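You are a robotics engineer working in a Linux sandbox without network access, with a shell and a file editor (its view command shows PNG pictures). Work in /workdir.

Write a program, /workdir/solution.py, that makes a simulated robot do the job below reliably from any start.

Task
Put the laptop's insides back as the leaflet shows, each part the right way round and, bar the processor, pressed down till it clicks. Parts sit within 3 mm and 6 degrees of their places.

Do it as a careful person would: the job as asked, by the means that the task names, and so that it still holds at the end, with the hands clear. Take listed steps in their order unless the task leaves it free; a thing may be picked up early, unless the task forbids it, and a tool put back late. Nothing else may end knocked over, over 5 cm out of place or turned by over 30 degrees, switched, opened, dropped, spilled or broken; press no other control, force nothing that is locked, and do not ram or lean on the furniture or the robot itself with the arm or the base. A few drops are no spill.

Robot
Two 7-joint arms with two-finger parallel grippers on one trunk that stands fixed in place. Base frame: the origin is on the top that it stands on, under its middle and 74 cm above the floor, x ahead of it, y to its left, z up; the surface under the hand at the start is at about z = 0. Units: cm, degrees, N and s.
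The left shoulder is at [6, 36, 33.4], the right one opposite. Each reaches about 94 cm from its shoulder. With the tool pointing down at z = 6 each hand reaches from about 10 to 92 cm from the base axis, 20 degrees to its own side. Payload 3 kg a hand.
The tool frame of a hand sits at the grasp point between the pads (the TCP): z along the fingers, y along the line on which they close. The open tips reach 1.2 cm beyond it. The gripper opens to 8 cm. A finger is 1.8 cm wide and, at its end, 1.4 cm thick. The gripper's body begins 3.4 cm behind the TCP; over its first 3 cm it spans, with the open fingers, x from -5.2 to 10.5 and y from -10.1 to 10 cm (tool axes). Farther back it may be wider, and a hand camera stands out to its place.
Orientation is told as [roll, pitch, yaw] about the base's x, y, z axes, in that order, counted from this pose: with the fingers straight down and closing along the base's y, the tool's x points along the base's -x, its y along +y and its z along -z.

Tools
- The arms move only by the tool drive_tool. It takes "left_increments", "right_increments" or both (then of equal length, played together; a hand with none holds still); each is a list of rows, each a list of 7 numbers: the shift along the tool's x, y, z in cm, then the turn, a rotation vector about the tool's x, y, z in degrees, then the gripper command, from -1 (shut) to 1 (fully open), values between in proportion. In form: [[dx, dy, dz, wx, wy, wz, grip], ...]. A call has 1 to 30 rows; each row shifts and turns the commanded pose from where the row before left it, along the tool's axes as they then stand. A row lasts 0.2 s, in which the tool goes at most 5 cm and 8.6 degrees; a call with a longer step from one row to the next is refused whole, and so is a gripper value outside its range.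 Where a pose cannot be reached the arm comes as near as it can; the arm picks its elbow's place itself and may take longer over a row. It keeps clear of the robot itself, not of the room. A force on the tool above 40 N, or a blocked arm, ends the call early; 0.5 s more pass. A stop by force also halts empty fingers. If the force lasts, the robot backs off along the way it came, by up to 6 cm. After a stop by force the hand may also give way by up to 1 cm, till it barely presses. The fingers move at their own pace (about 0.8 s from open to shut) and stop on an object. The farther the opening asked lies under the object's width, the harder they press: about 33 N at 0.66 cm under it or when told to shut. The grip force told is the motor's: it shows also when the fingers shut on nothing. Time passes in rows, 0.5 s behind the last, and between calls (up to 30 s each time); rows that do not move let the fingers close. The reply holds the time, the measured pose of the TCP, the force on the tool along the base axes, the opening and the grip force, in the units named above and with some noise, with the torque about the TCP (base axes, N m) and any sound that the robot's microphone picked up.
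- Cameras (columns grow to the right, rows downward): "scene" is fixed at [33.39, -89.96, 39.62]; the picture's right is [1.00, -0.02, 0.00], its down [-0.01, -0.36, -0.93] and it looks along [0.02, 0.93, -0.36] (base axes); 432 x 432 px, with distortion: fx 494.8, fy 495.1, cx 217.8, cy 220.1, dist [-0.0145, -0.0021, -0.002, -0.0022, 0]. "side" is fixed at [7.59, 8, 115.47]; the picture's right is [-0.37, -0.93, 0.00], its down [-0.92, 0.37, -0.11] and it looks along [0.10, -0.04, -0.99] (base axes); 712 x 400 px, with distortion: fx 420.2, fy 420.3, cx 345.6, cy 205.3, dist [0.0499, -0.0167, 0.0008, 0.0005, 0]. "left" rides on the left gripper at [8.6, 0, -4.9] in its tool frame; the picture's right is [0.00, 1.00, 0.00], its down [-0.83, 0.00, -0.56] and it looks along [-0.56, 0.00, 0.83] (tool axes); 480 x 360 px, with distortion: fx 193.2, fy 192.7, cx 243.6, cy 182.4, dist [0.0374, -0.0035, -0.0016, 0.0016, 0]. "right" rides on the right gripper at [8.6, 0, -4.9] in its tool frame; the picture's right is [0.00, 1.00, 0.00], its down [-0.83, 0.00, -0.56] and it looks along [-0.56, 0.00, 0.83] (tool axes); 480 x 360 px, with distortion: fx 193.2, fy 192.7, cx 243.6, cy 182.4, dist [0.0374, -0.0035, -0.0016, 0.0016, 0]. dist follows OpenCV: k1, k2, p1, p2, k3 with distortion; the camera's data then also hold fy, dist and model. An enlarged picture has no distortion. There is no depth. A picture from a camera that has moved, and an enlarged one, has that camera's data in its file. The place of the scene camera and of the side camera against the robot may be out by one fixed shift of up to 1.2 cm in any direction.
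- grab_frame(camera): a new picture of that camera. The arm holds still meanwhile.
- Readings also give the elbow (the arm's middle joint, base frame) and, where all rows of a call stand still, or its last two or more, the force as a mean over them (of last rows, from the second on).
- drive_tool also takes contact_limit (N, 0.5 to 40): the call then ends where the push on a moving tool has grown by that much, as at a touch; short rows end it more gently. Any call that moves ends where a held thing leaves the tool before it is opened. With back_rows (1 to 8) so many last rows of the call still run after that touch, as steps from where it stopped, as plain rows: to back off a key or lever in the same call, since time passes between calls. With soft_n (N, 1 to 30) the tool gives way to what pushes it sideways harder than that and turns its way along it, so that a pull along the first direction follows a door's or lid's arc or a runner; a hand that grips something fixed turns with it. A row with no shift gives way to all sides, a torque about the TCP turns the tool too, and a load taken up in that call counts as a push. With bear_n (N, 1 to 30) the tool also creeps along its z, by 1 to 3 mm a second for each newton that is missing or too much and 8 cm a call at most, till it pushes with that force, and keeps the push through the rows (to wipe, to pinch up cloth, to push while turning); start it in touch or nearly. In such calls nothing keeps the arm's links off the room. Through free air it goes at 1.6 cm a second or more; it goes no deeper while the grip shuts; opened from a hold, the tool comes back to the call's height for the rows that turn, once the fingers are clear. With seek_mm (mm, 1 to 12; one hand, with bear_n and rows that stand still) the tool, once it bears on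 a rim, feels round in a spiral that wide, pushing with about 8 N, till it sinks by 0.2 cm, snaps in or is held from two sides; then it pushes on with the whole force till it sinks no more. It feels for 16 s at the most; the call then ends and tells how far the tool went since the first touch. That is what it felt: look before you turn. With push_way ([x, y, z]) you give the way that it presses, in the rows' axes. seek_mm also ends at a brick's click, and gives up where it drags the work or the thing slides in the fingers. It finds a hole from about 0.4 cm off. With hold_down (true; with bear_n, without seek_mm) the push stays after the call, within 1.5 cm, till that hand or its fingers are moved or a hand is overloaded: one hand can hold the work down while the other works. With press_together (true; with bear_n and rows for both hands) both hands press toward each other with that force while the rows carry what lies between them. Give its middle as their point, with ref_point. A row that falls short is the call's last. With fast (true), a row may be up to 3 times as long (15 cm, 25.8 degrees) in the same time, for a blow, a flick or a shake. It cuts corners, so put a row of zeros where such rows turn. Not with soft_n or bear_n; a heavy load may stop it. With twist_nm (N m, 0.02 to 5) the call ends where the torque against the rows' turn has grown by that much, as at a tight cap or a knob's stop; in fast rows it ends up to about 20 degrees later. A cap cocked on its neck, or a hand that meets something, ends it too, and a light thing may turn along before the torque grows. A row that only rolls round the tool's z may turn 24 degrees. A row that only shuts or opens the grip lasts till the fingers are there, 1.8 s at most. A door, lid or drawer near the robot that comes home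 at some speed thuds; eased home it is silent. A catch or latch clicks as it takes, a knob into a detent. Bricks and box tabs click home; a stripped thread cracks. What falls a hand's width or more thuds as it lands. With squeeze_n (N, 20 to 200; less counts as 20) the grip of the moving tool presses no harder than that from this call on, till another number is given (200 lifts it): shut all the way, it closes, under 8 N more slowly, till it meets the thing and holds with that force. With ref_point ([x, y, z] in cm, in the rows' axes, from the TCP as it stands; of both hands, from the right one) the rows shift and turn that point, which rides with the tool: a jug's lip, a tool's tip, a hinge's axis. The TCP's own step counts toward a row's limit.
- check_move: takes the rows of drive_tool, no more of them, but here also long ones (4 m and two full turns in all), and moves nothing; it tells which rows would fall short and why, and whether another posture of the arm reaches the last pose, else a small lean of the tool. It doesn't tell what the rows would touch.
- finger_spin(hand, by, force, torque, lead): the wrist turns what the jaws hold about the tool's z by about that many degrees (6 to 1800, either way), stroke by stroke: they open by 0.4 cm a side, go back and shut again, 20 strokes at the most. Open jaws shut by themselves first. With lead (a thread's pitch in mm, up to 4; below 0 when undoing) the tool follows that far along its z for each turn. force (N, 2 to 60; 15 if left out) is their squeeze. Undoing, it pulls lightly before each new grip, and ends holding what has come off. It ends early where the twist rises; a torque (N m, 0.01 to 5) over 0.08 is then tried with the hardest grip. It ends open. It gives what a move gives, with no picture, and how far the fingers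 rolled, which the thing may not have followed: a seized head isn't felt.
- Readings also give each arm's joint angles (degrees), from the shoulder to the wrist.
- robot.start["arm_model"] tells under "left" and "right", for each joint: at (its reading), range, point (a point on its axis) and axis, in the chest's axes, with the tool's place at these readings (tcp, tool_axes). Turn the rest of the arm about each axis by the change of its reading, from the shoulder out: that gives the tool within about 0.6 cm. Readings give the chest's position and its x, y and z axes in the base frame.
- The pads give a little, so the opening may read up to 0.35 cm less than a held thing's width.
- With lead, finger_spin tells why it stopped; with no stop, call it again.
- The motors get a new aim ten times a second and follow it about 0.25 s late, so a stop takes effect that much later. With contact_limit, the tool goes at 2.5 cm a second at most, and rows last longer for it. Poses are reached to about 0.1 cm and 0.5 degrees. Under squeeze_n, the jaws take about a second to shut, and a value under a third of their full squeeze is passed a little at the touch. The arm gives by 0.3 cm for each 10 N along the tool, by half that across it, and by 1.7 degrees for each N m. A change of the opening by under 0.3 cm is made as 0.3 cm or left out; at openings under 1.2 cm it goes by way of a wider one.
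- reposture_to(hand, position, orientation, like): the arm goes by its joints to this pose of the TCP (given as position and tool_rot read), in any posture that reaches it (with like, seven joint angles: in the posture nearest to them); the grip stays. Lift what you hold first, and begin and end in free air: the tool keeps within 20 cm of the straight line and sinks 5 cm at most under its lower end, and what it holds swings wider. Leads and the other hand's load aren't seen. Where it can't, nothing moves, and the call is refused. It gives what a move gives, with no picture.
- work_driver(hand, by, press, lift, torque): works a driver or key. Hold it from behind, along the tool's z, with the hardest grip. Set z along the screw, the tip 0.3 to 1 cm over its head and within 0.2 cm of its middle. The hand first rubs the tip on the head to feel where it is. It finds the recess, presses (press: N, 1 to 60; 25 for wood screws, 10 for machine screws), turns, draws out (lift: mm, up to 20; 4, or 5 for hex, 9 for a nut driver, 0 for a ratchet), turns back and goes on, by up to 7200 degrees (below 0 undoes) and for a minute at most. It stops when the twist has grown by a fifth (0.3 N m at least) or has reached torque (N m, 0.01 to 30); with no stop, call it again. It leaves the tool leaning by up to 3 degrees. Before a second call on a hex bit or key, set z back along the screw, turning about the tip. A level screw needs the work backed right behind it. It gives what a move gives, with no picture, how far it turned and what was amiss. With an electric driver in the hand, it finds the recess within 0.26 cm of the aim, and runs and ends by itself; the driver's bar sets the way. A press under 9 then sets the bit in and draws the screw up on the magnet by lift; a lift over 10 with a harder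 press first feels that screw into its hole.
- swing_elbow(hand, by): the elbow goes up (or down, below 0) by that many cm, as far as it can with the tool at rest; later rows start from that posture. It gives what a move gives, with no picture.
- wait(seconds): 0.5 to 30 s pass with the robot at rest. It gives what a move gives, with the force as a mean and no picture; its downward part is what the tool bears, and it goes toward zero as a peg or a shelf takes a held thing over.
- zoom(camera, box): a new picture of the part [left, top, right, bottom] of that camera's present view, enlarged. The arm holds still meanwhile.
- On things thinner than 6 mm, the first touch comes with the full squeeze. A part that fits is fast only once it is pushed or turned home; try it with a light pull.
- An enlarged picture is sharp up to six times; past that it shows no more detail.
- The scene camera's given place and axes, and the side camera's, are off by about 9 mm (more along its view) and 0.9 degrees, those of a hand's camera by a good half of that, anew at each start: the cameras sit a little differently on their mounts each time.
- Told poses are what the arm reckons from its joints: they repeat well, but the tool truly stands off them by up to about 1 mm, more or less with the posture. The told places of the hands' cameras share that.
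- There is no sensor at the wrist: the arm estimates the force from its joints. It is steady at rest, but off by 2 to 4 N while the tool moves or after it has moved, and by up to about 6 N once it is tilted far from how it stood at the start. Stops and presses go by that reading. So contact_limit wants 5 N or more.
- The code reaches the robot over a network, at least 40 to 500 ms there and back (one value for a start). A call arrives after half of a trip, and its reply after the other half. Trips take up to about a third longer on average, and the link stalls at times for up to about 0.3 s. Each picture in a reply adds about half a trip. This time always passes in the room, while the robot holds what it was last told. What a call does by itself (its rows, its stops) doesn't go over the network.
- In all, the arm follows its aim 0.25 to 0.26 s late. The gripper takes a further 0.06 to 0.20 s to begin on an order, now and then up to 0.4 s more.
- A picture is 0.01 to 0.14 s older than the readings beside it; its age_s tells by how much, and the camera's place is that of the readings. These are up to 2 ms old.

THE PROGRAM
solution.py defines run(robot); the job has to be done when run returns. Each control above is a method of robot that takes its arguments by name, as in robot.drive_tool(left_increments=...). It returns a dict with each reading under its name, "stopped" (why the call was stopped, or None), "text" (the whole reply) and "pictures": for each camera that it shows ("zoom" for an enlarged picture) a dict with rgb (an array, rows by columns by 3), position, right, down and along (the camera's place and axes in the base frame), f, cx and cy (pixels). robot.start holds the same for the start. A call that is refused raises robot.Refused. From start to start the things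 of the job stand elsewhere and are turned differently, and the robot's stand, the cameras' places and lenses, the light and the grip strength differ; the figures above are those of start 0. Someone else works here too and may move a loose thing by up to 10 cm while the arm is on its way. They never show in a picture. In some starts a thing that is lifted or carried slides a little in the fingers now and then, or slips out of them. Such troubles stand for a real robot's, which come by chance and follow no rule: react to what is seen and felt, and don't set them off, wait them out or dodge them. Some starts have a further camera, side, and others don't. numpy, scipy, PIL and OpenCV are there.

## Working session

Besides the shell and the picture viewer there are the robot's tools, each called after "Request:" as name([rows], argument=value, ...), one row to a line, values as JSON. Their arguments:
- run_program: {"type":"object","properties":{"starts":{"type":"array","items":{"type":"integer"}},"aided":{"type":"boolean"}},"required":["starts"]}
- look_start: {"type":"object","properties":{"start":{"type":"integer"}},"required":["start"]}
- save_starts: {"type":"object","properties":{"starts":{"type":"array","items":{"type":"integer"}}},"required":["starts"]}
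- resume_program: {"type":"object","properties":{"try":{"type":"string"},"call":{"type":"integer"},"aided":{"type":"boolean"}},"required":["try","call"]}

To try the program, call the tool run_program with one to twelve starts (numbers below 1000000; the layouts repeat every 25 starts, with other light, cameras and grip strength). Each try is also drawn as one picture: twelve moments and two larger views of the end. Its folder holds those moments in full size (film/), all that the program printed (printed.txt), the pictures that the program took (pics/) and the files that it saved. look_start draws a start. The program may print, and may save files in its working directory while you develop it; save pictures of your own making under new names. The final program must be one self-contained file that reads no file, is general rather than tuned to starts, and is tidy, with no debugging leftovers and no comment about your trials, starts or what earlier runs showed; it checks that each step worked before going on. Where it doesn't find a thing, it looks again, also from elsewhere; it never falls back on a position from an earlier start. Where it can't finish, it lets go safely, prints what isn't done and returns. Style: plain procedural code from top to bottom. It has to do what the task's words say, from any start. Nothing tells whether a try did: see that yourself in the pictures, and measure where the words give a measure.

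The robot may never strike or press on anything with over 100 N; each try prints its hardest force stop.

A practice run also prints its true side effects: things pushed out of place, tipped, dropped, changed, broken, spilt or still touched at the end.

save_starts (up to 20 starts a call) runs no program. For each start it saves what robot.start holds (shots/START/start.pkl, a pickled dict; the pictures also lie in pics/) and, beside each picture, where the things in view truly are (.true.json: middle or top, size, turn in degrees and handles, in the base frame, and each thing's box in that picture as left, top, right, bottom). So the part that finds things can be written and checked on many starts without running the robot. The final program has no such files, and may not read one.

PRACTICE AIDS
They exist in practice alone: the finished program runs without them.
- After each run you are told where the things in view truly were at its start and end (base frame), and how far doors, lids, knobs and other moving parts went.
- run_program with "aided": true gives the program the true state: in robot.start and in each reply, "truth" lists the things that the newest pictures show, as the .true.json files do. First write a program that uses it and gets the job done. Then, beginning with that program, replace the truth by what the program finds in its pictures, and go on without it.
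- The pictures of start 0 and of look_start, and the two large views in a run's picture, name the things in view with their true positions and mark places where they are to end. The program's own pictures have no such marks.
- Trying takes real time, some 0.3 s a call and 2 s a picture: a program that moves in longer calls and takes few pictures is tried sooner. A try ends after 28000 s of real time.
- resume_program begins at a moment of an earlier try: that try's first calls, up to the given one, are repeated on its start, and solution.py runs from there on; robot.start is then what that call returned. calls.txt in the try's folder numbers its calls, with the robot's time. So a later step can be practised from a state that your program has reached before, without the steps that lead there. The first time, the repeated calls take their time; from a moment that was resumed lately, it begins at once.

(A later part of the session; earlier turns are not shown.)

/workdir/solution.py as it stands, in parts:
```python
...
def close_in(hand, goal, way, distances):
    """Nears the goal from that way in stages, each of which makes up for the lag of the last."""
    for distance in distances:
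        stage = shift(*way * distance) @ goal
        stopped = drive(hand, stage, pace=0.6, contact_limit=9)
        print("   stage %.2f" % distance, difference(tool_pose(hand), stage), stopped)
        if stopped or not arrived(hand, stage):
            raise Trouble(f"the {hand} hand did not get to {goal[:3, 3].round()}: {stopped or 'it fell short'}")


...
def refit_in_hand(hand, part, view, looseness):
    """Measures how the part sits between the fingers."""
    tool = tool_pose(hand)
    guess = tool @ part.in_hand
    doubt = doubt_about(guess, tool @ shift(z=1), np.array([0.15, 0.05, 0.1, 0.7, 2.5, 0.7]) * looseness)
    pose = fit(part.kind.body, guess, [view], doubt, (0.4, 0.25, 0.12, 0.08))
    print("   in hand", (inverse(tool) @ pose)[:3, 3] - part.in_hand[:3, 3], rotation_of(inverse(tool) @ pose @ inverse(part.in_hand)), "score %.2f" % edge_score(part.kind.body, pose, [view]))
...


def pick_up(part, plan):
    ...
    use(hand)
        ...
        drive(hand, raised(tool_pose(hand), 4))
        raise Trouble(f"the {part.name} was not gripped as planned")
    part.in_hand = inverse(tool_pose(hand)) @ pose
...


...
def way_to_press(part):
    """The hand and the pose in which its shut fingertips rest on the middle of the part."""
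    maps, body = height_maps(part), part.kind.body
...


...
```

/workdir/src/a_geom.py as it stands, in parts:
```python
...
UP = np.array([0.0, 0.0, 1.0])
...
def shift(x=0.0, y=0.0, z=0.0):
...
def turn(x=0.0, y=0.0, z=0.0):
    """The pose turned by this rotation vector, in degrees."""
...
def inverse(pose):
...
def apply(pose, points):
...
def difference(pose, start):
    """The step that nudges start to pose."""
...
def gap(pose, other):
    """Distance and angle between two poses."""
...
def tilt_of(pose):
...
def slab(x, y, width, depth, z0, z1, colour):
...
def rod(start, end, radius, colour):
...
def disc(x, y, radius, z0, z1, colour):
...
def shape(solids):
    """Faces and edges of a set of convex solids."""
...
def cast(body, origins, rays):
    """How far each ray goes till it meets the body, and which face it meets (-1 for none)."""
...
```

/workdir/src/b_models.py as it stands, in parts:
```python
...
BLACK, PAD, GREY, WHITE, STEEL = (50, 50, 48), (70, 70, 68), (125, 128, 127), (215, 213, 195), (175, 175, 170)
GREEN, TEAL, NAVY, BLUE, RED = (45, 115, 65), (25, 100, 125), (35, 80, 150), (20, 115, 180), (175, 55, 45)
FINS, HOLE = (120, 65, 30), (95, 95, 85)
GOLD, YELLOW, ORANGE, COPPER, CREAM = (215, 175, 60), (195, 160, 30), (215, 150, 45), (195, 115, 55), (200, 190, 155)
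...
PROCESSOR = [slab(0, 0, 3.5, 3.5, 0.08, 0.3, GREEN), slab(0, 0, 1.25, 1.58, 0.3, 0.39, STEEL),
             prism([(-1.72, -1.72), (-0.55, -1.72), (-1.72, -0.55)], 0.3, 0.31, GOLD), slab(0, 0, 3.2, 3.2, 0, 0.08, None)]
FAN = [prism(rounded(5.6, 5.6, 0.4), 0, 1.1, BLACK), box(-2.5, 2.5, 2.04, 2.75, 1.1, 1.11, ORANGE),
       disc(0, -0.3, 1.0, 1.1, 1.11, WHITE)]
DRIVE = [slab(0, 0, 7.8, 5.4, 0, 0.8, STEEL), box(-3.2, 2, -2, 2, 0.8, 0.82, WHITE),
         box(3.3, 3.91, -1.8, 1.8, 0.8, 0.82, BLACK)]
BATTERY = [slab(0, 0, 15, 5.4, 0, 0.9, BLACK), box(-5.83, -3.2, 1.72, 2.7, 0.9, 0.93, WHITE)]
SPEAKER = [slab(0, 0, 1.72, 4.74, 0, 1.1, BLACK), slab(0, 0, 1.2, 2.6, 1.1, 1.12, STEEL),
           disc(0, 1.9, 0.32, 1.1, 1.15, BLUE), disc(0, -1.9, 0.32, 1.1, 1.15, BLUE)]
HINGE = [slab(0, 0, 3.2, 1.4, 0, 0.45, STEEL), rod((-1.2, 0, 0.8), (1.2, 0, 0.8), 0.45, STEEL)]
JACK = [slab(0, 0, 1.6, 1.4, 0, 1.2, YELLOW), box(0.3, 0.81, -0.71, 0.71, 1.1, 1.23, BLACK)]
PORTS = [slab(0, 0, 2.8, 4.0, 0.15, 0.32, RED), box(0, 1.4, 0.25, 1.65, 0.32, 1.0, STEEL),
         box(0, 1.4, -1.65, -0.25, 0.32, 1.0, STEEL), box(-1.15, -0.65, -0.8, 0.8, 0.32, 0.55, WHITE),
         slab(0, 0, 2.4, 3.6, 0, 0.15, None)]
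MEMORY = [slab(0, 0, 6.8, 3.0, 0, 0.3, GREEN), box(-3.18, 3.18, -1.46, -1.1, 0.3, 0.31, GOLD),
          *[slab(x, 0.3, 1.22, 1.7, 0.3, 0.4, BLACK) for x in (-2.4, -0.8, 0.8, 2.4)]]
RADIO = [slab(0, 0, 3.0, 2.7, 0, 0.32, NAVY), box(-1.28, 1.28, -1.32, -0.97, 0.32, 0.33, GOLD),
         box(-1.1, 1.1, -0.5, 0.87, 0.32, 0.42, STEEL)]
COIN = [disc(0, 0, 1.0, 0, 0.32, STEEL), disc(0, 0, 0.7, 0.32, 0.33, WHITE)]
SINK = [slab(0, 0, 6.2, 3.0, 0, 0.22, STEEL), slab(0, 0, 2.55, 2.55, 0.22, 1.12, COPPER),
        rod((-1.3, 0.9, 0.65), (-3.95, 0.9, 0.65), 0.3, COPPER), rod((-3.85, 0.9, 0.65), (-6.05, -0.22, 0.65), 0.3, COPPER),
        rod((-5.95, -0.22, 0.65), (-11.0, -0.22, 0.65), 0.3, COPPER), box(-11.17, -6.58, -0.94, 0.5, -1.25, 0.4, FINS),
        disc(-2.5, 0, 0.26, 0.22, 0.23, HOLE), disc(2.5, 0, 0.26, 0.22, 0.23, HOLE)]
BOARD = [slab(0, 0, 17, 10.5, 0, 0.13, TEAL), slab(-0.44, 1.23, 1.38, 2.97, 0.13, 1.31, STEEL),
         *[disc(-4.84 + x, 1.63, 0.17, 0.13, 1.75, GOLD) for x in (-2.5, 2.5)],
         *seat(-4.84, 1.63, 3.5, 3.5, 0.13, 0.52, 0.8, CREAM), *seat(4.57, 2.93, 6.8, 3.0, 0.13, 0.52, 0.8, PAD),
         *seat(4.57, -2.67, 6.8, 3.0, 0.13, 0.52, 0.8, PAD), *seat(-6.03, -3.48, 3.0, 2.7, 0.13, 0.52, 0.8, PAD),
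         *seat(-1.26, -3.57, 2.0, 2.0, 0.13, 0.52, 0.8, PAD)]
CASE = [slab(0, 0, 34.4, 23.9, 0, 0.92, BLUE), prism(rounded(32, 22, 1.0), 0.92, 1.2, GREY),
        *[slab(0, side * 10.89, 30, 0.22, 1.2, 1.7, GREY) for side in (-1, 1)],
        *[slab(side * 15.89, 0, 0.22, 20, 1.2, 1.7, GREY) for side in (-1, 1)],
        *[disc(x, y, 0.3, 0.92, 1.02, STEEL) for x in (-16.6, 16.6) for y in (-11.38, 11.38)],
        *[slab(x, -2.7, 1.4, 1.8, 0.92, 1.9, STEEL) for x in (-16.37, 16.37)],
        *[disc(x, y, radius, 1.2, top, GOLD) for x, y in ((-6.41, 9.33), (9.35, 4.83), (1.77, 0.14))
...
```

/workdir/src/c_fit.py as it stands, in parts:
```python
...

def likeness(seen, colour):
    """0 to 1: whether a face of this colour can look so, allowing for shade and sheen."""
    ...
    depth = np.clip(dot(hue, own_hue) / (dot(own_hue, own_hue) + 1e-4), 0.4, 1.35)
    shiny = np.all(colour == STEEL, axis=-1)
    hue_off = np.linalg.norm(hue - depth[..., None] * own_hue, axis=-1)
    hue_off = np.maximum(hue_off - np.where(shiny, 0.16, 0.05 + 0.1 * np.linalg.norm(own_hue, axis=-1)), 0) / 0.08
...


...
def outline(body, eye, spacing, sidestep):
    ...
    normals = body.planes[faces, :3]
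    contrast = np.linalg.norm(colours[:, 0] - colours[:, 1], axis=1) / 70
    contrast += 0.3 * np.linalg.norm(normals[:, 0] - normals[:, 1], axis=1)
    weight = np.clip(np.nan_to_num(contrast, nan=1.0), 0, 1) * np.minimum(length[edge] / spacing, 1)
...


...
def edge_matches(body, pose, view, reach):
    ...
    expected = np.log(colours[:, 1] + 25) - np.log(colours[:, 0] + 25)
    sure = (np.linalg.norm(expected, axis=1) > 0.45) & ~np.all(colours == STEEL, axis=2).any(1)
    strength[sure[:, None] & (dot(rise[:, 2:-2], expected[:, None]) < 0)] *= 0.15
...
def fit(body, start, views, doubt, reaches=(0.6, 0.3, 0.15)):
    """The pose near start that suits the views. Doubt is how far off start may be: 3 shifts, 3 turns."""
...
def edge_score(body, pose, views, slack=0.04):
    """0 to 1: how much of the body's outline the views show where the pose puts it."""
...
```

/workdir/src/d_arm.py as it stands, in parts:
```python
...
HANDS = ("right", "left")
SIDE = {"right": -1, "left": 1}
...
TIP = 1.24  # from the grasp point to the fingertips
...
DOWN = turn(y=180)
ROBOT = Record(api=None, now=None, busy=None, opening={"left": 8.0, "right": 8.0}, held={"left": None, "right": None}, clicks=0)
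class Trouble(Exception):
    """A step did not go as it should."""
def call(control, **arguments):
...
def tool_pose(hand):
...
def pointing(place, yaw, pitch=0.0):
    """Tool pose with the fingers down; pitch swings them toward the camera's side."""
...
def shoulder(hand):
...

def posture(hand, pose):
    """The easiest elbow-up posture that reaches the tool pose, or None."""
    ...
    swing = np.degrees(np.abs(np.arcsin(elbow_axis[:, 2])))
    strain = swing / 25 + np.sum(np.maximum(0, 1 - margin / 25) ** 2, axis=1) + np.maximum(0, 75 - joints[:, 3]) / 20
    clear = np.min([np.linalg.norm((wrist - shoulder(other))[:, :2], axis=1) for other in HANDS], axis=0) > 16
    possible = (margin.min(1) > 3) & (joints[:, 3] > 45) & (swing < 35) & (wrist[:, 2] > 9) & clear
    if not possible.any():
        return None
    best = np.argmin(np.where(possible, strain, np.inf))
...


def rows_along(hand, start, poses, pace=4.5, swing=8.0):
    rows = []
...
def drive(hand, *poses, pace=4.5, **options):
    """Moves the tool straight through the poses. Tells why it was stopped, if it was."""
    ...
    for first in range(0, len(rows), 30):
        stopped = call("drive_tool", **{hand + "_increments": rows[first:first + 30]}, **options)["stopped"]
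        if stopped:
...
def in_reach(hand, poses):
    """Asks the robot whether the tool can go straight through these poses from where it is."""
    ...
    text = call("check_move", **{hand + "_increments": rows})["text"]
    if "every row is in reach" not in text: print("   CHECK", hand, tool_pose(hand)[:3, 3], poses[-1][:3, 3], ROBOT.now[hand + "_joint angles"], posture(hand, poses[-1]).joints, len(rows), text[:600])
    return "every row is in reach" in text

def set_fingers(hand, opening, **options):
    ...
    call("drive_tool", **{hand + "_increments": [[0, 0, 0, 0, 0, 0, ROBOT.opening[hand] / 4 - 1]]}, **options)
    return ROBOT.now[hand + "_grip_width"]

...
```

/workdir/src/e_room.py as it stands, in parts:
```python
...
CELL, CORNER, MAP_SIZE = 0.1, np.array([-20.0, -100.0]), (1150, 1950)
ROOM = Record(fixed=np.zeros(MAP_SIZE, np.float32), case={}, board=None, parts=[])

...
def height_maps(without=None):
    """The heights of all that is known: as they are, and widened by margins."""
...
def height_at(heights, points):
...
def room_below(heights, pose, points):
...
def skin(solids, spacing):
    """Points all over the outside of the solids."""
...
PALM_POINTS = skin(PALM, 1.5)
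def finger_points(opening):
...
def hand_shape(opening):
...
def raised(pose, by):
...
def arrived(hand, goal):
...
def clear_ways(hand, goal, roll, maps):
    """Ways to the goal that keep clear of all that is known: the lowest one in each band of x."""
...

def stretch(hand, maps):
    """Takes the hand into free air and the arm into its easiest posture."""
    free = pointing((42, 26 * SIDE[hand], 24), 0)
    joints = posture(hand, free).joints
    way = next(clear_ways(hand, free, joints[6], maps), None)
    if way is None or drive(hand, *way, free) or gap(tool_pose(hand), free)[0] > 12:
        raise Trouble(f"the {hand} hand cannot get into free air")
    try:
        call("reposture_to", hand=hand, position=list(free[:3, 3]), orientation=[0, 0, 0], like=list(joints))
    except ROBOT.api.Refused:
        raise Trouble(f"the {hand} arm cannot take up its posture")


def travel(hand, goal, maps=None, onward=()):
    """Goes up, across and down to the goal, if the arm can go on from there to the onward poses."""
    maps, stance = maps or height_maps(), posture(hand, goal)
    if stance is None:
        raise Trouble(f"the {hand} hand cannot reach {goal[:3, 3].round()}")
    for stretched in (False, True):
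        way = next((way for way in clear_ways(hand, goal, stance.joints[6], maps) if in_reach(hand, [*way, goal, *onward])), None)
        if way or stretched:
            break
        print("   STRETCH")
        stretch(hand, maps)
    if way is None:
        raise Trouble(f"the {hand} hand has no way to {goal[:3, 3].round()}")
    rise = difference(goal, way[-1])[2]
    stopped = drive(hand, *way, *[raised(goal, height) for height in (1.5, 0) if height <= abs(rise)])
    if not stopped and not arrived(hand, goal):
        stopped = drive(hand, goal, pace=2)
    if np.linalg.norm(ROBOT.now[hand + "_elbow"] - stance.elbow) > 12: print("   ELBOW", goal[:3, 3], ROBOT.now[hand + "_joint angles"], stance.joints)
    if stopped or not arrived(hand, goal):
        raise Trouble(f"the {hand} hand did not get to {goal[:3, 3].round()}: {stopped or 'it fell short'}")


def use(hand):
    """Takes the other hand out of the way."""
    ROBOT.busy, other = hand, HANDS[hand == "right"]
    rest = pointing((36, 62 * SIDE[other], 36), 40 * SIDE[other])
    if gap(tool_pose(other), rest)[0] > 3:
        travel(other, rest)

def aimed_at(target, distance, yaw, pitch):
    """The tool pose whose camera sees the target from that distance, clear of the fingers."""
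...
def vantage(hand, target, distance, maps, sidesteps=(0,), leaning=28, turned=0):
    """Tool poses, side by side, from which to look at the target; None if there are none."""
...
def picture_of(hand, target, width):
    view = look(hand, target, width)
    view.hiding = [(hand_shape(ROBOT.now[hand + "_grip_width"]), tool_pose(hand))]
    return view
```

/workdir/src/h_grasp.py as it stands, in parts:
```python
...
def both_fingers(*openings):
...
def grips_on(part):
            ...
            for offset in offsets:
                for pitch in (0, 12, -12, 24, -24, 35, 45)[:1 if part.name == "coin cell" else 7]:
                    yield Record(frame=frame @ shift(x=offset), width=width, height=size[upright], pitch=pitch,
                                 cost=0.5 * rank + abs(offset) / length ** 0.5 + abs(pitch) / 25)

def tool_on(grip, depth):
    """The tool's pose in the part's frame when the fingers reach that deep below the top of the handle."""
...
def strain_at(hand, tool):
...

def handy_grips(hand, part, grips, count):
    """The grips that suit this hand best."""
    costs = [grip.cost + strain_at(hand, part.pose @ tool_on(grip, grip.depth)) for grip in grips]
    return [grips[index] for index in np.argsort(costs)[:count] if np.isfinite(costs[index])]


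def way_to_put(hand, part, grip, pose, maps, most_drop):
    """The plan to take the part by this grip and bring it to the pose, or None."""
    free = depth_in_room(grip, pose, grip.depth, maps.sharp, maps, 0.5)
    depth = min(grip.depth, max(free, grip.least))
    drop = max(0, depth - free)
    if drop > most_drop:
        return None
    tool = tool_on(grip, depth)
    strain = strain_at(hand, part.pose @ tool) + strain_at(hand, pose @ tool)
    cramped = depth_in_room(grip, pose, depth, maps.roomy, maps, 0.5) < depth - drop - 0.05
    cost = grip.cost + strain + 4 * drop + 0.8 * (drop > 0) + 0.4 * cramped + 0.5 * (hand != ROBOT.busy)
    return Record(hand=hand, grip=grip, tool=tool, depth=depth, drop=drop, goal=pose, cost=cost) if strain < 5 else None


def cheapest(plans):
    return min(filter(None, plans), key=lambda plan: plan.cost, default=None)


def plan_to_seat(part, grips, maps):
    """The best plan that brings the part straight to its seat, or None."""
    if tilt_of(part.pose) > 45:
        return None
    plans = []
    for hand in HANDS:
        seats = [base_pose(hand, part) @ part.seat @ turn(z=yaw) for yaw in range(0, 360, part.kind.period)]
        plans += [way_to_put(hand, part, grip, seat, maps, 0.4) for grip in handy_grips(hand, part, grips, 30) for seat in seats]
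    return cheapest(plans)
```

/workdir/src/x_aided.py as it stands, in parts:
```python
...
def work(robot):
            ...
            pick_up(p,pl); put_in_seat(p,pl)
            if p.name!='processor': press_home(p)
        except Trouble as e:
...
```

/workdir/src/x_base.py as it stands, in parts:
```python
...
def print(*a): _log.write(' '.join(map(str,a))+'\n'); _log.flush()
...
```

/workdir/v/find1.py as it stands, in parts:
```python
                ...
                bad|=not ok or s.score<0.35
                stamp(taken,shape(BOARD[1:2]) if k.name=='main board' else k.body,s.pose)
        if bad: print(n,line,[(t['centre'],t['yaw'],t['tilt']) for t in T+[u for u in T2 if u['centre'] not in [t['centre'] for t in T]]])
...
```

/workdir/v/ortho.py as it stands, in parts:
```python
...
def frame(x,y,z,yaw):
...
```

```bash
cd /workdir; mkdir -p old; cp -r src old/src_0130; python3 - <<'E'
import re
def sub(f,a,b,n=1):
    s=open(f).read(); assert a in s,(f,a); open(f,'w').write(s.replace(a,b) if n==0 else s.replace(a,b,n))
sub('src/b_models.py','FINS, HOLE = (120, 65, 30), (95, 95, 85)','FINS, HOLE, CHROME = (120, 65, 30), (95, 95, 85), (215, 215, 210)')
sub('src/b_models.py','HINGE = [slab(0, 0, 3.2, 1.4, 0, 0.45, STEEL), rod((-1.2, 0, 0.8), (1.2, 0, 0.8), 0.45, STEEL)]','HINGE = [slab(0, 0, 3.2, 1.4, 0, 0.45, CHROME), rod((-1.2, 0, 0.8), (1.2, 0, 0.8), 0.45, CHROME)]')
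sub('src/b_models.py','COIN = [disc(0, 0, 1.0, 0, 0.32, STEEL)','COIN = [disc(0, 0, 1.0, 0, 0.32, CHROME)')
sub('src/c_fit.py','''def likeness(''','''def is_shiny(colour):
    return np.all(colour == STEEL, axis=-1) | np.all(colour == CHROME, axis=-1)


def likeness(''')
sub('src/c_fit.py','shiny = np.all(colour == STEEL, axis=-1)\n    hue_off','shiny = is_shiny(colour)\n    hue_off')
sub('src/c_fit.py','~np.all(colours == STEEL, axis=2).any(1)','~is_shiny(colours).any(1)')
sub('src/c_fit.py','''    contrast = np.linalg.norm(colours[:, 0] - colours[:, 1], axis=1) / 70
''','''    contrast = np.linalg.norm(colours[:, 0] - colours[:, 1], axis=1) / 70
''')
sub('src/d_arm.py','''    if "every row is in reach" not in text: print("   CHECK", hand, tool_pose(hand)[:3, 3], poses[-1][:3, 3], ROBOT.now[hand + "_joint angles"], posture(hand, poses[-1]).joints, len(rows), text[:600])
''','')
sub('src/d_arm.py','np.sum(np.maximum(0, 1 - margin / 25) ** 2, axis=1)','2 * np.sum(np.maximum(0, 1 - margin / 22) ** 2, axis=1)')
sub('src/d_arm.py','''    clear = np.min([np.linalg.norm((wrist - shoulder(other))[:, :2], axis=1) for other in HANDS], axis=0) > 16
    possible = (margin.min(1) > 3) & (joints[:, 3] > 45) & (swing < 35) & (wrist[:, 2] > 9) & clear
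    if not possible.any():
''','''    possible = (margin.min(1) > 3) & (joints[:, 3] > 45) & (swing < 35) & (wrist[:, 2] > 9) & (off_body(wrist) > 8)
    if not possible.any() or off_body(apply(pose, [(0, -10, -6), (0, 10, -6), (11, 0, -8)])).min() < 4.5:
''')
sub('src/d_arm.py','''def posture(''','''def off_body(points):
    """How far each point is from the arms' feet and from the trunk."""
    return np.min([np.hypot(points[:, 0] - x, points[:, 1] - y) - radius for x, y, radius in ((6, -36, 8), (6, 36, 8), (0, 0, 7))], axis=0)


def posture(''')
sub('src/d_arm.py','''def rows_along(''','''def is_twisted(hand):
    """Whether the arm has wound itself into a posture that limits its reach."""
    joints = ROBOT.now[hand + "_joint angles"]
    return abs(joints[0]) > 125 or abs(joints[2]) > 80


def rows_along(''')
s=open('src/e_room.py').read()
a=s.index('def stretch('); b=s.index('def aimed_at(')
s=s[:a]+'''def stretch(hand, maps):
    """Takes the hand into free air and the arm into its easiest posture."""
    free = pointing((40, 28 * SIDE[hand], 32), 0)
    joints = posture(hand, free).joints
    call("swing_elbow", hand=hand, by=25)
    way = next(clear_ways(hand, free, joints[6], maps), None)
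    if way is None or drive(hand, *way, free) or gap(tool_pose(hand), free)[0] > 12:
        raise Trouble(f"the {hand} hand cannot get into free air")
    try:
        call("reposture_to", hand=hand, position=free[:3, 3].tolist(), orientation=[0, 0, 0], like=joints.tolist())
    except ROBOT.api.Refused:
        raise Trouble(f"the {hand} arm cannot take up its posture")


def travel(hand, goal, maps=None, onward=()):
    """Goes up, across and down to the goal, if the arm can go on from there to the onward poses."""
    maps, stance = maps or height_maps(), posture(hand, goal)
    if stance is None:
        raise Trouble(f"the {hand} hand cannot reach {goal[:3, 3].round()}")
    for stretched in (False, True):
        way = next((way for way in clear_ways(hand, goal, stance.joints[6], maps) if in_reach(hand, [*way, goal, *onward])), None)
        if way or stretched:
            break
        stretch(hand, maps)
    if way is None:
        raise Trouble(f"the {hand} hand has no way to {goal[:3, 3].round()}")
    rise = difference(goal, way[-1])[2]
    stopped = drive(hand, *way, *[raised(goal, height) for height in (1.5, 0) if height <= abs(rise)])
    if not stopped and not arrived(hand, goal):
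        stopped = drive(hand, goal, pace=2)
    if stopped or not arrived(hand, goal):
        raise Trouble(f"the {hand} hand did not get to {goal[:3, 3].round()}: {stopped or 'it fell short'}")


def park(hand):
    rest = pointing((36, 62 * SIDE[hand], 36), 40 * SIDE[hand])
    if gap(tool_pose(hand), rest)[0] > 3:
        travel(hand, rest)


def use(hand):
    """Takes the other hand out of the way and unwinds this arm."""
    ROBOT.busy = hand
    park(HANDS[hand == "right"])
    if is_twisted(hand):
        stretch(hand, height_maps())


'''+s[b:]
s=s.replace('''ROOM = Record(fixed=np.zeros(MAP_SIZE, np.float32), case={}, board=None, parts=[])''','''ROOM = Record(fixed=np.zeros(MAP_SIZE, np.float32), tall=[], frame=None, case={}, parts=[])''')
s=s.replace('''    view.hiding = [(hand_shape(ROBOT.now[hand + "_grip_width"]), tool_pose(hand))]
    return view''','''    view.hiding = [(hand_shape(ROBOT.now[hand + "_grip_width"]), tool_pose(hand)), *ROOM.tall]
    return view


def hand_for(place):
    """The hand in use, unless the place lies well on the other hand's side."""
    return ROBOT.busy if SIDE[ROBOT.busy] * place[1] > -8 else HANDS[ROBOT.busy == "right"]


def views_of(target, distance, width, sidesteps=(0,), **preferences):
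    """Pictures of a place from about that distance; none if no hand gets there."""
    maps, nearer = height_maps(), hand_for(target)
    for hand in (nearer, HANDS[nearer == "right"]):
        ROBOT.opening[hand] = 8
        for extra in (0, 5, 12):
            poses = vantage(hand, target, distance + extra, maps, np.multiply(sidesteps, distance + extra), **preferences)
            if not poses:
                continue
            try:
                use(hand)
                views = []
                for pose in poses:
                    travel(hand, pose, maps)
                    views.append(picture_of(hand, target, width))
                return views
            except Trouble:
                continue
    return []''')
open('src/e_room.py','w').write(s)
E
cat > src/g_parts.py <<'E'
# ---------------------------------------------------------------- the parts, in the order of the leaflet

UPRIGHT = [np.eye(4)]
LEANING = [turn(x, y) for x, y in ((26, 0), (-26, 0), (0, 26), (0, -26))]
ON_SIDE = [turn(x, y) for x, y in ((88, 0), (-88, 0), (0, 88), (0, -88))]


def kind_of_part(name, solids, period, handles, rests, base, *seats):
    """Period is the turn after which it looks the same; handles are the solids to grip it by; rests are odd ways to lie."""
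    body = shape(solids)
    return Record(name=name, body=body, period=period, handles=handles, rests=rests, base=base,
                  seats=[shift(*seat) for seat in seats], points=skin(solids, 1.0),
                  size=float(np.max(body.high - body.low)), middle=(body.low + body.high) / 2, refuted=[])


KINDS = [kind_of_part("main board", BOARD, 360, [1], [], "case", (1.47, 4.75, 1.5)),
         kind_of_part("processor", PROCESSOR, 360, [0], LEANING, "board", (-4.84, 1.63, 0.52)),
         kind_of_part("cooling fan", FAN, 360, [0], LEANING, "case", (-12.2, 2.0, 1.28)),
         kind_of_part("heat sink", SINK, 360, [1, 5], LEANING[:2] + ON_SIDE[:2], "board", (-4.84, 1.63, 0.91)),
         kind_of_part("coin cell", COIN, 30, [0], LEANING[:1], "board", (-1.26, -3.57, 0.52)),
         kind_of_part("radio card", RADIO, 360, [0], LEANING, "board", (-6.03, -3.48, 0.52)),
         kind_of_part("memory stick", MEMORY, 360, [0], LEANING[:2], "board", (4.57, 2.93, 0.52), (4.57, -2.67, 0.52)),
         kind_of_part("lid hinge", HINGE, 180, [1, 0], LEANING[::2] + [turn(x=105)], "case", (-12.6, 9.38, 1.28), (13.15, 9.38, 1.28)),
         kind_of_part("port board", PORTS, 360, [0, 1, 2], LEANING, "case", (13.95, 0.8, 1.28)),
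         kind_of_part("power jack", JACK, 360, [0], LEANING + ON_SIDE, "case", (14.55, 5.58, 1.28)),
         kind_of_part("flat battery", BATTERY, 360, [0], [], "case", (4.48, -6.29, 1.28)),
         kind_of_part("hard drive", DRIVE, 360, [0], LEANING[:2], "case", (-8.12, -6.29, 1.28)),
         kind_of_part("speaker", SPEAKER, 180, [0], LEANING[::2] + ON_SIDE[2:3], "case", (-14.29, -6.78, 1.28), (14.26, -6.78, 1.28))]
BASES = {"case": shape(CASE), "board": KINDS[0].body}


def new_part(kind, seat):
    return Record(kind=kind, name=kind.name, seat=seat, pose=None, doubt=None, in_hand=None, seated=False, clicked=False, tried=[])


def middle_of(part):
    return apply(part.pose, part.kind.middle)


def base_pose(hand, part):
    """The pose of the case or the board that takes the part, as this hand knows it."""
    return ROOM.case[hand] if part.kind.base == "case" else ROOM.case[hand] @ KINDS[0].seats[0]


def seat_poses(hand, part):
    return [base_pose(hand, part) @ part.seat @ turn(z=yaw) for yaw in range(0, 360, part.kind.period)]


def nearest_seat(hand, part):
    return min(seat_poses(hand, part), key=lambda seat: gap(seat, part.pose)[1])


def doubt_about(pose, frame, sizes):
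    """Covariance of a pose that may have shifted along and turned about the frame's axes by those sizes."""
    axes = frame[:3, :3]
    lever = np.radians(np.cross(axes.T, pose[:3, 3] - frame[:3, 3])).T
    slopes = np.block([[axes, lever], [np.zeros((3, 3)), axes]]) * sizes
    return slopes @ slopes.T


def lies_over(other, body, pose):
    """Whether some of the other part is right above the body."""
    points = apply(inverse(pose) @ raised(other.pose, -0.15), other.kind.points)
    return bool(np.isfinite(cast(body, points, -pose[2, :3])[0]).any())
E
python3 - <<'E'
s=open('/workdir/src/h_grasp.py').read()
s=s.replace('''                for pitch in (0, 12, -12, 24, -24, 35, 45)[:1 if part.name == "coin cell" else 7]:
                    yield Record(frame=frame @ shift(x=offset), width=width, height=size[upright], pitch=pitch,
                                 cost=0.5 * rank + abs(offset) / length ** 0.5 + abs(pitch) / 25)''','''                for pitch in (0, 12, -12, 24, -24, 35, 45):
                    cost = 0.5 * rank + abs(offset) / length ** 0.5 + abs(pitch) / (4 if part.name == "coin cell" else 25)
                    yield Record(frame=frame @ shift(x=offset), width=width, height=size[upright], pitch=pitch, cost=cost)''')
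a=s.index('def handy_grips(')
s=s[:a]+'''def handy_grips(hand, part, grips, count):
    """The grips that suit this hand best. Those that were tried in this place before count against it."""
    found = []
    for grip in grips:
        tool = part.pose @ tool_on(grip, grip.depth)
        tries = sum(other == hand and np.all(np.array(gap(tool, pose)) < (3, 15)) for other, pose in part.tried)
        cost = grip.cost + strain_at(hand, tool) + 2.5 * tries + 0.5 * (hand != ROBOT.busy)
        found += [Record(**{**vars(grip), "hand": hand, "cost": cost})] if np.isfinite(cost) else []
    return sorted(found, key=lambda grip: grip.cost)[:count]


def way_to_put(grip, goal, maps, to_seat):
    """The plan to bring a part to the goal by this grip, or None. Where the fingers have no room, it is let down a little."""
    strain = strain_at(grip.hand, goal @ tool_on(grip, grip.depth))
    if strain > 3.5:
        return None
    fingers = both_fingers(grip.width + 0.1, grip.width + 0.5)
    room = room_below(maps.sharp, goal @ tool_on(grip, grip.depth), fingers) - 0.04
    depth = min(grip.depth, max(grip.depth + room, grip.least))
    tool = goal @ tool_on(grip, depth)
    drop = max(0, 0.02 - room_below(maps.sharp, tool, fingers), 0.3 - room_below(maps.wide, tool, PALM_POINTS))
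    cramped = room_below(maps.roomy, raised(tool, drop), fingers) < -0.05
    cost = grip.cost + strain + 4 * drop + 0.8 * (drop > 0) + 0.4 * cramped
    return Record(hand=grip.hand, grip=grip, depth=depth, drop=drop, goal=goal, to_seat=to_seat, cost=cost) if drop < 0.5 else None


def cheapest(plans):
    return min(filter(None, plans), key=lambda plan: plan.cost, default=None)


def plan_to_seat(part, grips, maps):
    """The best plan that brings the part straight to its seat, or None."""
    if tilt_of(part.pose) > 45:
        return None
    return cheapest(way_to_put(grip, seat, maps, True) for hand in HANDS
                    for grip in handy_grips(hand, part, grips, 30) for seat in seat_poses(hand, part)[:2])


def open_ground(part, hand, maps):
    """Upright poses on open ground that is well within this hand's reach, the best for each turn."""
    x, y = np.mgrid[14:53:2.0, -42:43:2.0]
    spots = np.c_[x.ravel(), y.ravel() + ROOM.frame[1, 3], np.zeros(x.size)]
    remote = np.abs(np.linalg.norm((spots - shoulder(hand))[:, :2], axis=1) - 45) / 10
    remote += np.maximum(0, 22 - spots[:, 0]) / 5 + np.maximum(0, -SIDE[hand] * spots[:, 1]) / 10
    poses = []
    for yaw in range(0, 360, 45):
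        pose = turn(z=yaw) @ shift(*-part.kind.middle)
        points = apply(pose, part.kind.points)
        ground = height_at(maps.wide, spots[:, None] + points).max(1)
        around = np.max([height_at(maps.wide, spots[:, None] + points + (dx, dy, 0)).max(1)
                         for dx in (-1.5, 1.5) for dy in (-1.5, 1.5)], axis=0)
        cost = np.where(ground < 0.25, remote + 1.5 * np.minimum(around - ground, 2), np.inf)
        poses += [shift(*spots[index, :2], ground[index]) @ pose for index in np.argsort(cost)[:2] if np.isfinite(cost[index])]
    return poses


def lean_needed(grip):
    """By how much the part has to lean, about the line of the grip, for the hand to set it down the right way up."""
    x, y, z = tool_on(grip, grip.depth)[2, :3]
    pitch = np.degrees(np.arctan2(x, -z))
    return np.clip(pitch, -24, 45) - pitch if abs(y) < 0.1 else np.inf


def plan_aside(part, grips, maps):
    """The best plan that sets the part down on open ground, the right way up, or None."""
    grips = [grip for grip in grips if abs(lean_needed(grip)) < 33]
    plans = []
    for hand in HANDS:
        spots = open_ground(part, hand, maps)
        for grip in handy_grips(hand, part, grips, 8):
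            lean = lean_needed(grip)
            grip.cost += abs(lean) / 15
            for spot in spots:
                ground = apply(spot, part.kind.middle)[2]
                goal = spot @ shift(*part.kind.middle) @ turn(*lean * tool_on(grip, 0)[:3, 1]) @ shift(*-part.kind.middle)
                goal = raised(goal, ground - apply(goal, part.kind.body.corners)[:, 2].min())
                plans.append(way_to_put(grip, goal, maps, False))
    return cheapest(plans)
'''
open('/workdir/src/h_grasp.py','w').write(s)
E
cat > src/i_handle.py <<'E'
# ---------------------------------------------------------------- picking, placing and pressing

def close_in(hand, goal, way, distances):
    """Nears the goal from that way in stages, each of which makes up for the lag of the last."""
    for distance in distances:
        stage = shift(*way * distance) @ goal
        stopped = drive(hand, stage, pace=0.6, contact_limit=9)
        if stopped or not arrived(hand, stage):
            raise Trouble(f"the {hand} hand did not get to {goal[:3, 3].round()}: {stopped or 'it fell short'}")


def lift(hand, height):
    return drive(hand, raised(tool_pose(hand), 1), raised(tool_pose(hand), height), pace=1.2)


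def bear_down(hand, force, **options):
    rows = [[0, 0, 0, 0, 0, 0, ROBOT.opening[hand] / 4 - 1]] * 6
    call("drive_tool", **{hand + "_increments": rows}, bear_n=force, push_way=(-tool_pose(hand)[2, :3]).tolist(), **options)


def holds(hand, width):
    return -0.4 < ROBOT.now[hand + "_grip_width"] - width < 0.5


def check_hold(hand, part, grip):
    """Measures how the part sits between the fingers."""
    tool, body = tool_pose(hand), part.kind.body
    guess = tool @ part.in_hand
    view = picture_of(hand, apply(guess, part.kind.middle), 1.3 * part.kind.size + 2.5)
    fits = []
    for looseness, reaches in ((1, (0.4, 0.25, 0.12, 0.08)), (4, (1.0, 0.6, 0.4, 0.25, 0.12, 0.08))):
        doubt = doubt_about(guess, tool @ shift(z=1), np.array([0.15, 0.05, 0.1, 0.7, 2.5, 0.7]) * [looseness, 1, looseness, 1, looseness, 1])
        pose = fit(body, guess, [view], doubt, reaches)
        fits.append(Record(pose=pose, cost=0.015 * looseness - edge_score(body, pose, [view])))
    best = cheapest(fits)
    if not holds(hand, grip.width) or best.cost > -0.2:
        raise Trouble(f"the {part.name} is not in the fingers as it should be")
    part.in_hand = inverse(tool) @ best.pose


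def go_above(part, plan):
    use(plan.hand)
    ROBOT.opening[plan.hand] = plan.grip.width + plan.grip.spread
    travel(plan.hand, part.pose @ tool_on(plan.grip, plan.depth - 3.5), onward=[part.pose @ tool_on(plan.grip, plan.depth)])


def pick_up(part, plan):
    """Takes the part, starting from just above it."""
    hand, grip, body = plan.hand, plan.grip, part.kind.body
    view = picture_of(hand, middle_of(part), 1.3 * part.kind.size + 3)
    pose = fit(body, part.pose, [view], [0.1, 0.1, 0.05, 0.7, 0.7, 1], (0.3, 0.15, 0.1))
    if edge_score(body, pose, [view]) < 0.3:
        raise Trouble(f"the {part.name} is no longer where it was")
    part.pose, way = pose, pose[:3, :3] @ grip.frame[:3, 2]
    goal = pose @ tool_on(grip, plan.depth)
    close_in(hand, goal, way, plan.depth + np.array([1.2, 0.4]))
    drive(hand, shift(*way * (-0.1 if plan.depth < 0.3 else 0)) @ goal, pace=0.15, contact_limit=5)
    if (tool_pose(hand) - goal)[:3, 3] @ way > max(0.15, plan.depth / 2):
        raise Trouble(f"the fingers met something on their way round the {part.name}")
    set_fingers(hand, 0)
    if not holds(hand, grip.width):
        raise Trouble(f"the {part.name} was not gripped as planned")
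    part.in_hand = inverse(tool_pose(hand)) @ pose
    part.in_hand[1, 3] = inverse(tool_on(grip, plan.depth))[1, 3]
    part.pose, part.clicked, ROBOT.held[hand] = None, False, Record(part=part, plan=plan, origin=pose)
    stopped = lift(hand, 3.5)
    if stopped:
        raise Trouble(f"the {part.name} did not come up: {stopped}")
    check_hold(hand, part, grip)


def seat_as_seen(hand, part, seat):
    """The seat's pose, measured afresh past the held part."""
    view = picture_of(hand, seat[:3, 3], part.kind.size + 9)
    view.hiding.append((part.kind.body, tool_pose(hand) @ part.in_hand))
    view.hiding += [(other.kind.body, other.pose) for other in ROOM.parts
                    if other.seated and other.kind.body is not BASES[part.kind.base]]
    base = base_pose(hand, part)
    doubt = doubt_about(base, seat, np.array([0.1, 0.1, 0.04, 0.1, 0.1, 0.3]))
    return fit(BASES[part.kind.base], base, [view], doubt, (0.3, 0.15, 0.1)) @ inverse(base) @ seat


def release(hand):
    """Opens the fingers a little and lifts them off."""
    part = ROBOT.held[hand].part
    part.pose, ROBOT.held[hand] = tool_pose(hand) @ part.in_hand, None
    part.doubt = doubt_about(part.pose, shift(*middle_of(part)), np.array([0.15, 0.15, 0.25, 5, 5, 3]))
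    set_fingers(hand, ROBOT.now[hand + "_grip_width"] + 0.7)
    lift(hand, 4)


def put_down(part, plan):
    hand, pose = plan.hand, plan.goal
    travel(hand, raised(pose @ inverse(part.in_hand), 3.2), onward=[pose @ inverse(part.in_hand)])
    check_hold(hand, part, plan.grip)
    if plan.to_seat:
        pose = seat_as_seen(hand, part, pose)
    goal = pose @ inverse(part.in_hand)
    entry = 0.25 - room_below(height_maps().roomy, pose, part.kind.points)
    close_in(hand, goal, UP, max(entry, plan.drop + 0.25) + np.array([1.0, 0.45, 0]))
    clicks = ROBOT.clicks
    drive(hand, raised(goal, plan.drop - 0.05), pace=0.1, contact_limit=5)
    if plan.to_seat and plan.drop < 0.15 and part.name != "processor" and difference(tool_pose(hand), goal)[2] > 0.3:
        bear_down(hand, 7, seek_mm=2)
    release(hand)
    part.pose, part.clicked = raised(pose, 0.15 * plan.to_seat), ROBOT.clicks > clicks


def let_go(hand):
    """Puts what the hand still holds back where it came from, or else down where it is."""
    load = ROBOT.held[hand]
    if load and ROBOT.now[hand + "_grip_width"] > 0.5:
        try:
            goal = load.origin @ inverse(load.part.in_hand)
            if gap(tool_pose(hand), goal)[0] > 2:
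                travel(hand, raised(goal, 3))
                drive(hand, raised(goal, 1), pace=0.6, contact_limit=7)
        except Trouble:
            pass
        drive(hand, raised(tool_pose(hand), 1 - tool_pose(hand)[2, 3]), pace=0.3, contact_limit=5)
    if load:
        release(hand)
        load.part.pose = raised(load.part.pose, min(0, LEVEL - middle_of(load.part)[2] + 0.5))
    elif tool_pose(hand)[2, 3] < 6:
        if ROBOT.now[hand + "_grip_width"] > 0.5:
            set_fingers(hand, ROBOT.now[hand + "_grip_width"] + 0.5)
        lift(hand, 4)


def way_to_press(part):
    """The hand and the pose in which its shut fingertips rest on the middle of the part."""
    maps, body = height_maps(part), part.kind.body
    x, y = body.solids[1][0].mean(0)[:2] if part.name == "main board" else (0, 0)
    spots = [(x + dx, y + dy, 5) for dx in (-0.4, 0.4, 0) for dy in (-0.6, 0.6, 0)]
    top = part.pose @ shift(x, y, 5 - cast(body, np.array(spots), -UP)[0].min())
    choices = []
    for hand in HANDS:
        for yaw in range(0, 360, 90):
            for pitch in (0, 12, -12, 24):
                tool = top @ turn(z=yaw) @ on_tip_edge(pitch)
                room = min(room_below(maps.sharp, tool, finger_points(0)), room_below(maps.wide, tool, PALM_POINTS))
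                cost = strain_at(hand, tool) + abs(pitch) / 20 + 12 * max(0, 0.2 - room) + 0.7 * (hand != ROBOT.busy)
                choices.append(Record(hand=hand, tool=tool, cost=cost + gap(tool, tool_pose(hand))[1] / 300 + 2.5 * tries_of(part, hand, tool)))
    return cheapest(choices)


def on_tip_edge(pitch):
    """The tool's pose when the lowest edge of its fingertips is at the origin."""
    return turn(y=pitch) @ DOWN @ shift(0.75 * np.sign(-pitch), 0, -TIP)


def press_home(part):
    """Presses the part down with the shut fingertips till it clicks."""
    plan = way_to_press(part)
    hand, clicks = plan.hand, ROBOT.clicks
    part.tried.append((hand, plan.tool))
    use(hand)
    ROBOT.opening[hand] = 0
    travel(hand, raised(plan.tool, 2.5), onward=[plan.tool])
    close_in(hand, plan.tool, UP, [0.8])
    drive(hand, raised(plan.tool, -0.3), pace=0.15, contact_limit=5)
    for force in (12, 20, 30):
        if ROBOT.clicks == clicks:
            bear_down(hand, force, soft_n=3)
    lift(hand, 4)
    part.clicked |= ROBOT.clicks > clicks
E
python3 - <<'E'
import numpy as np
exec(open('/workdir/v/dev.py').read())
for p in (0,12,-12):
    lean=np.radians(p)
    a=shift(-0.75*np.sign(lean)*np.cos(lean),0,0.75*abs(np.sin(lean)))@turn(y=p)@DOWN@shift(z=-TIP)
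    print(np.abs(a-on_tip_edge(p)).max())
E
```

```text
0.0
1.4672214011007085
1.4672214011007085
```

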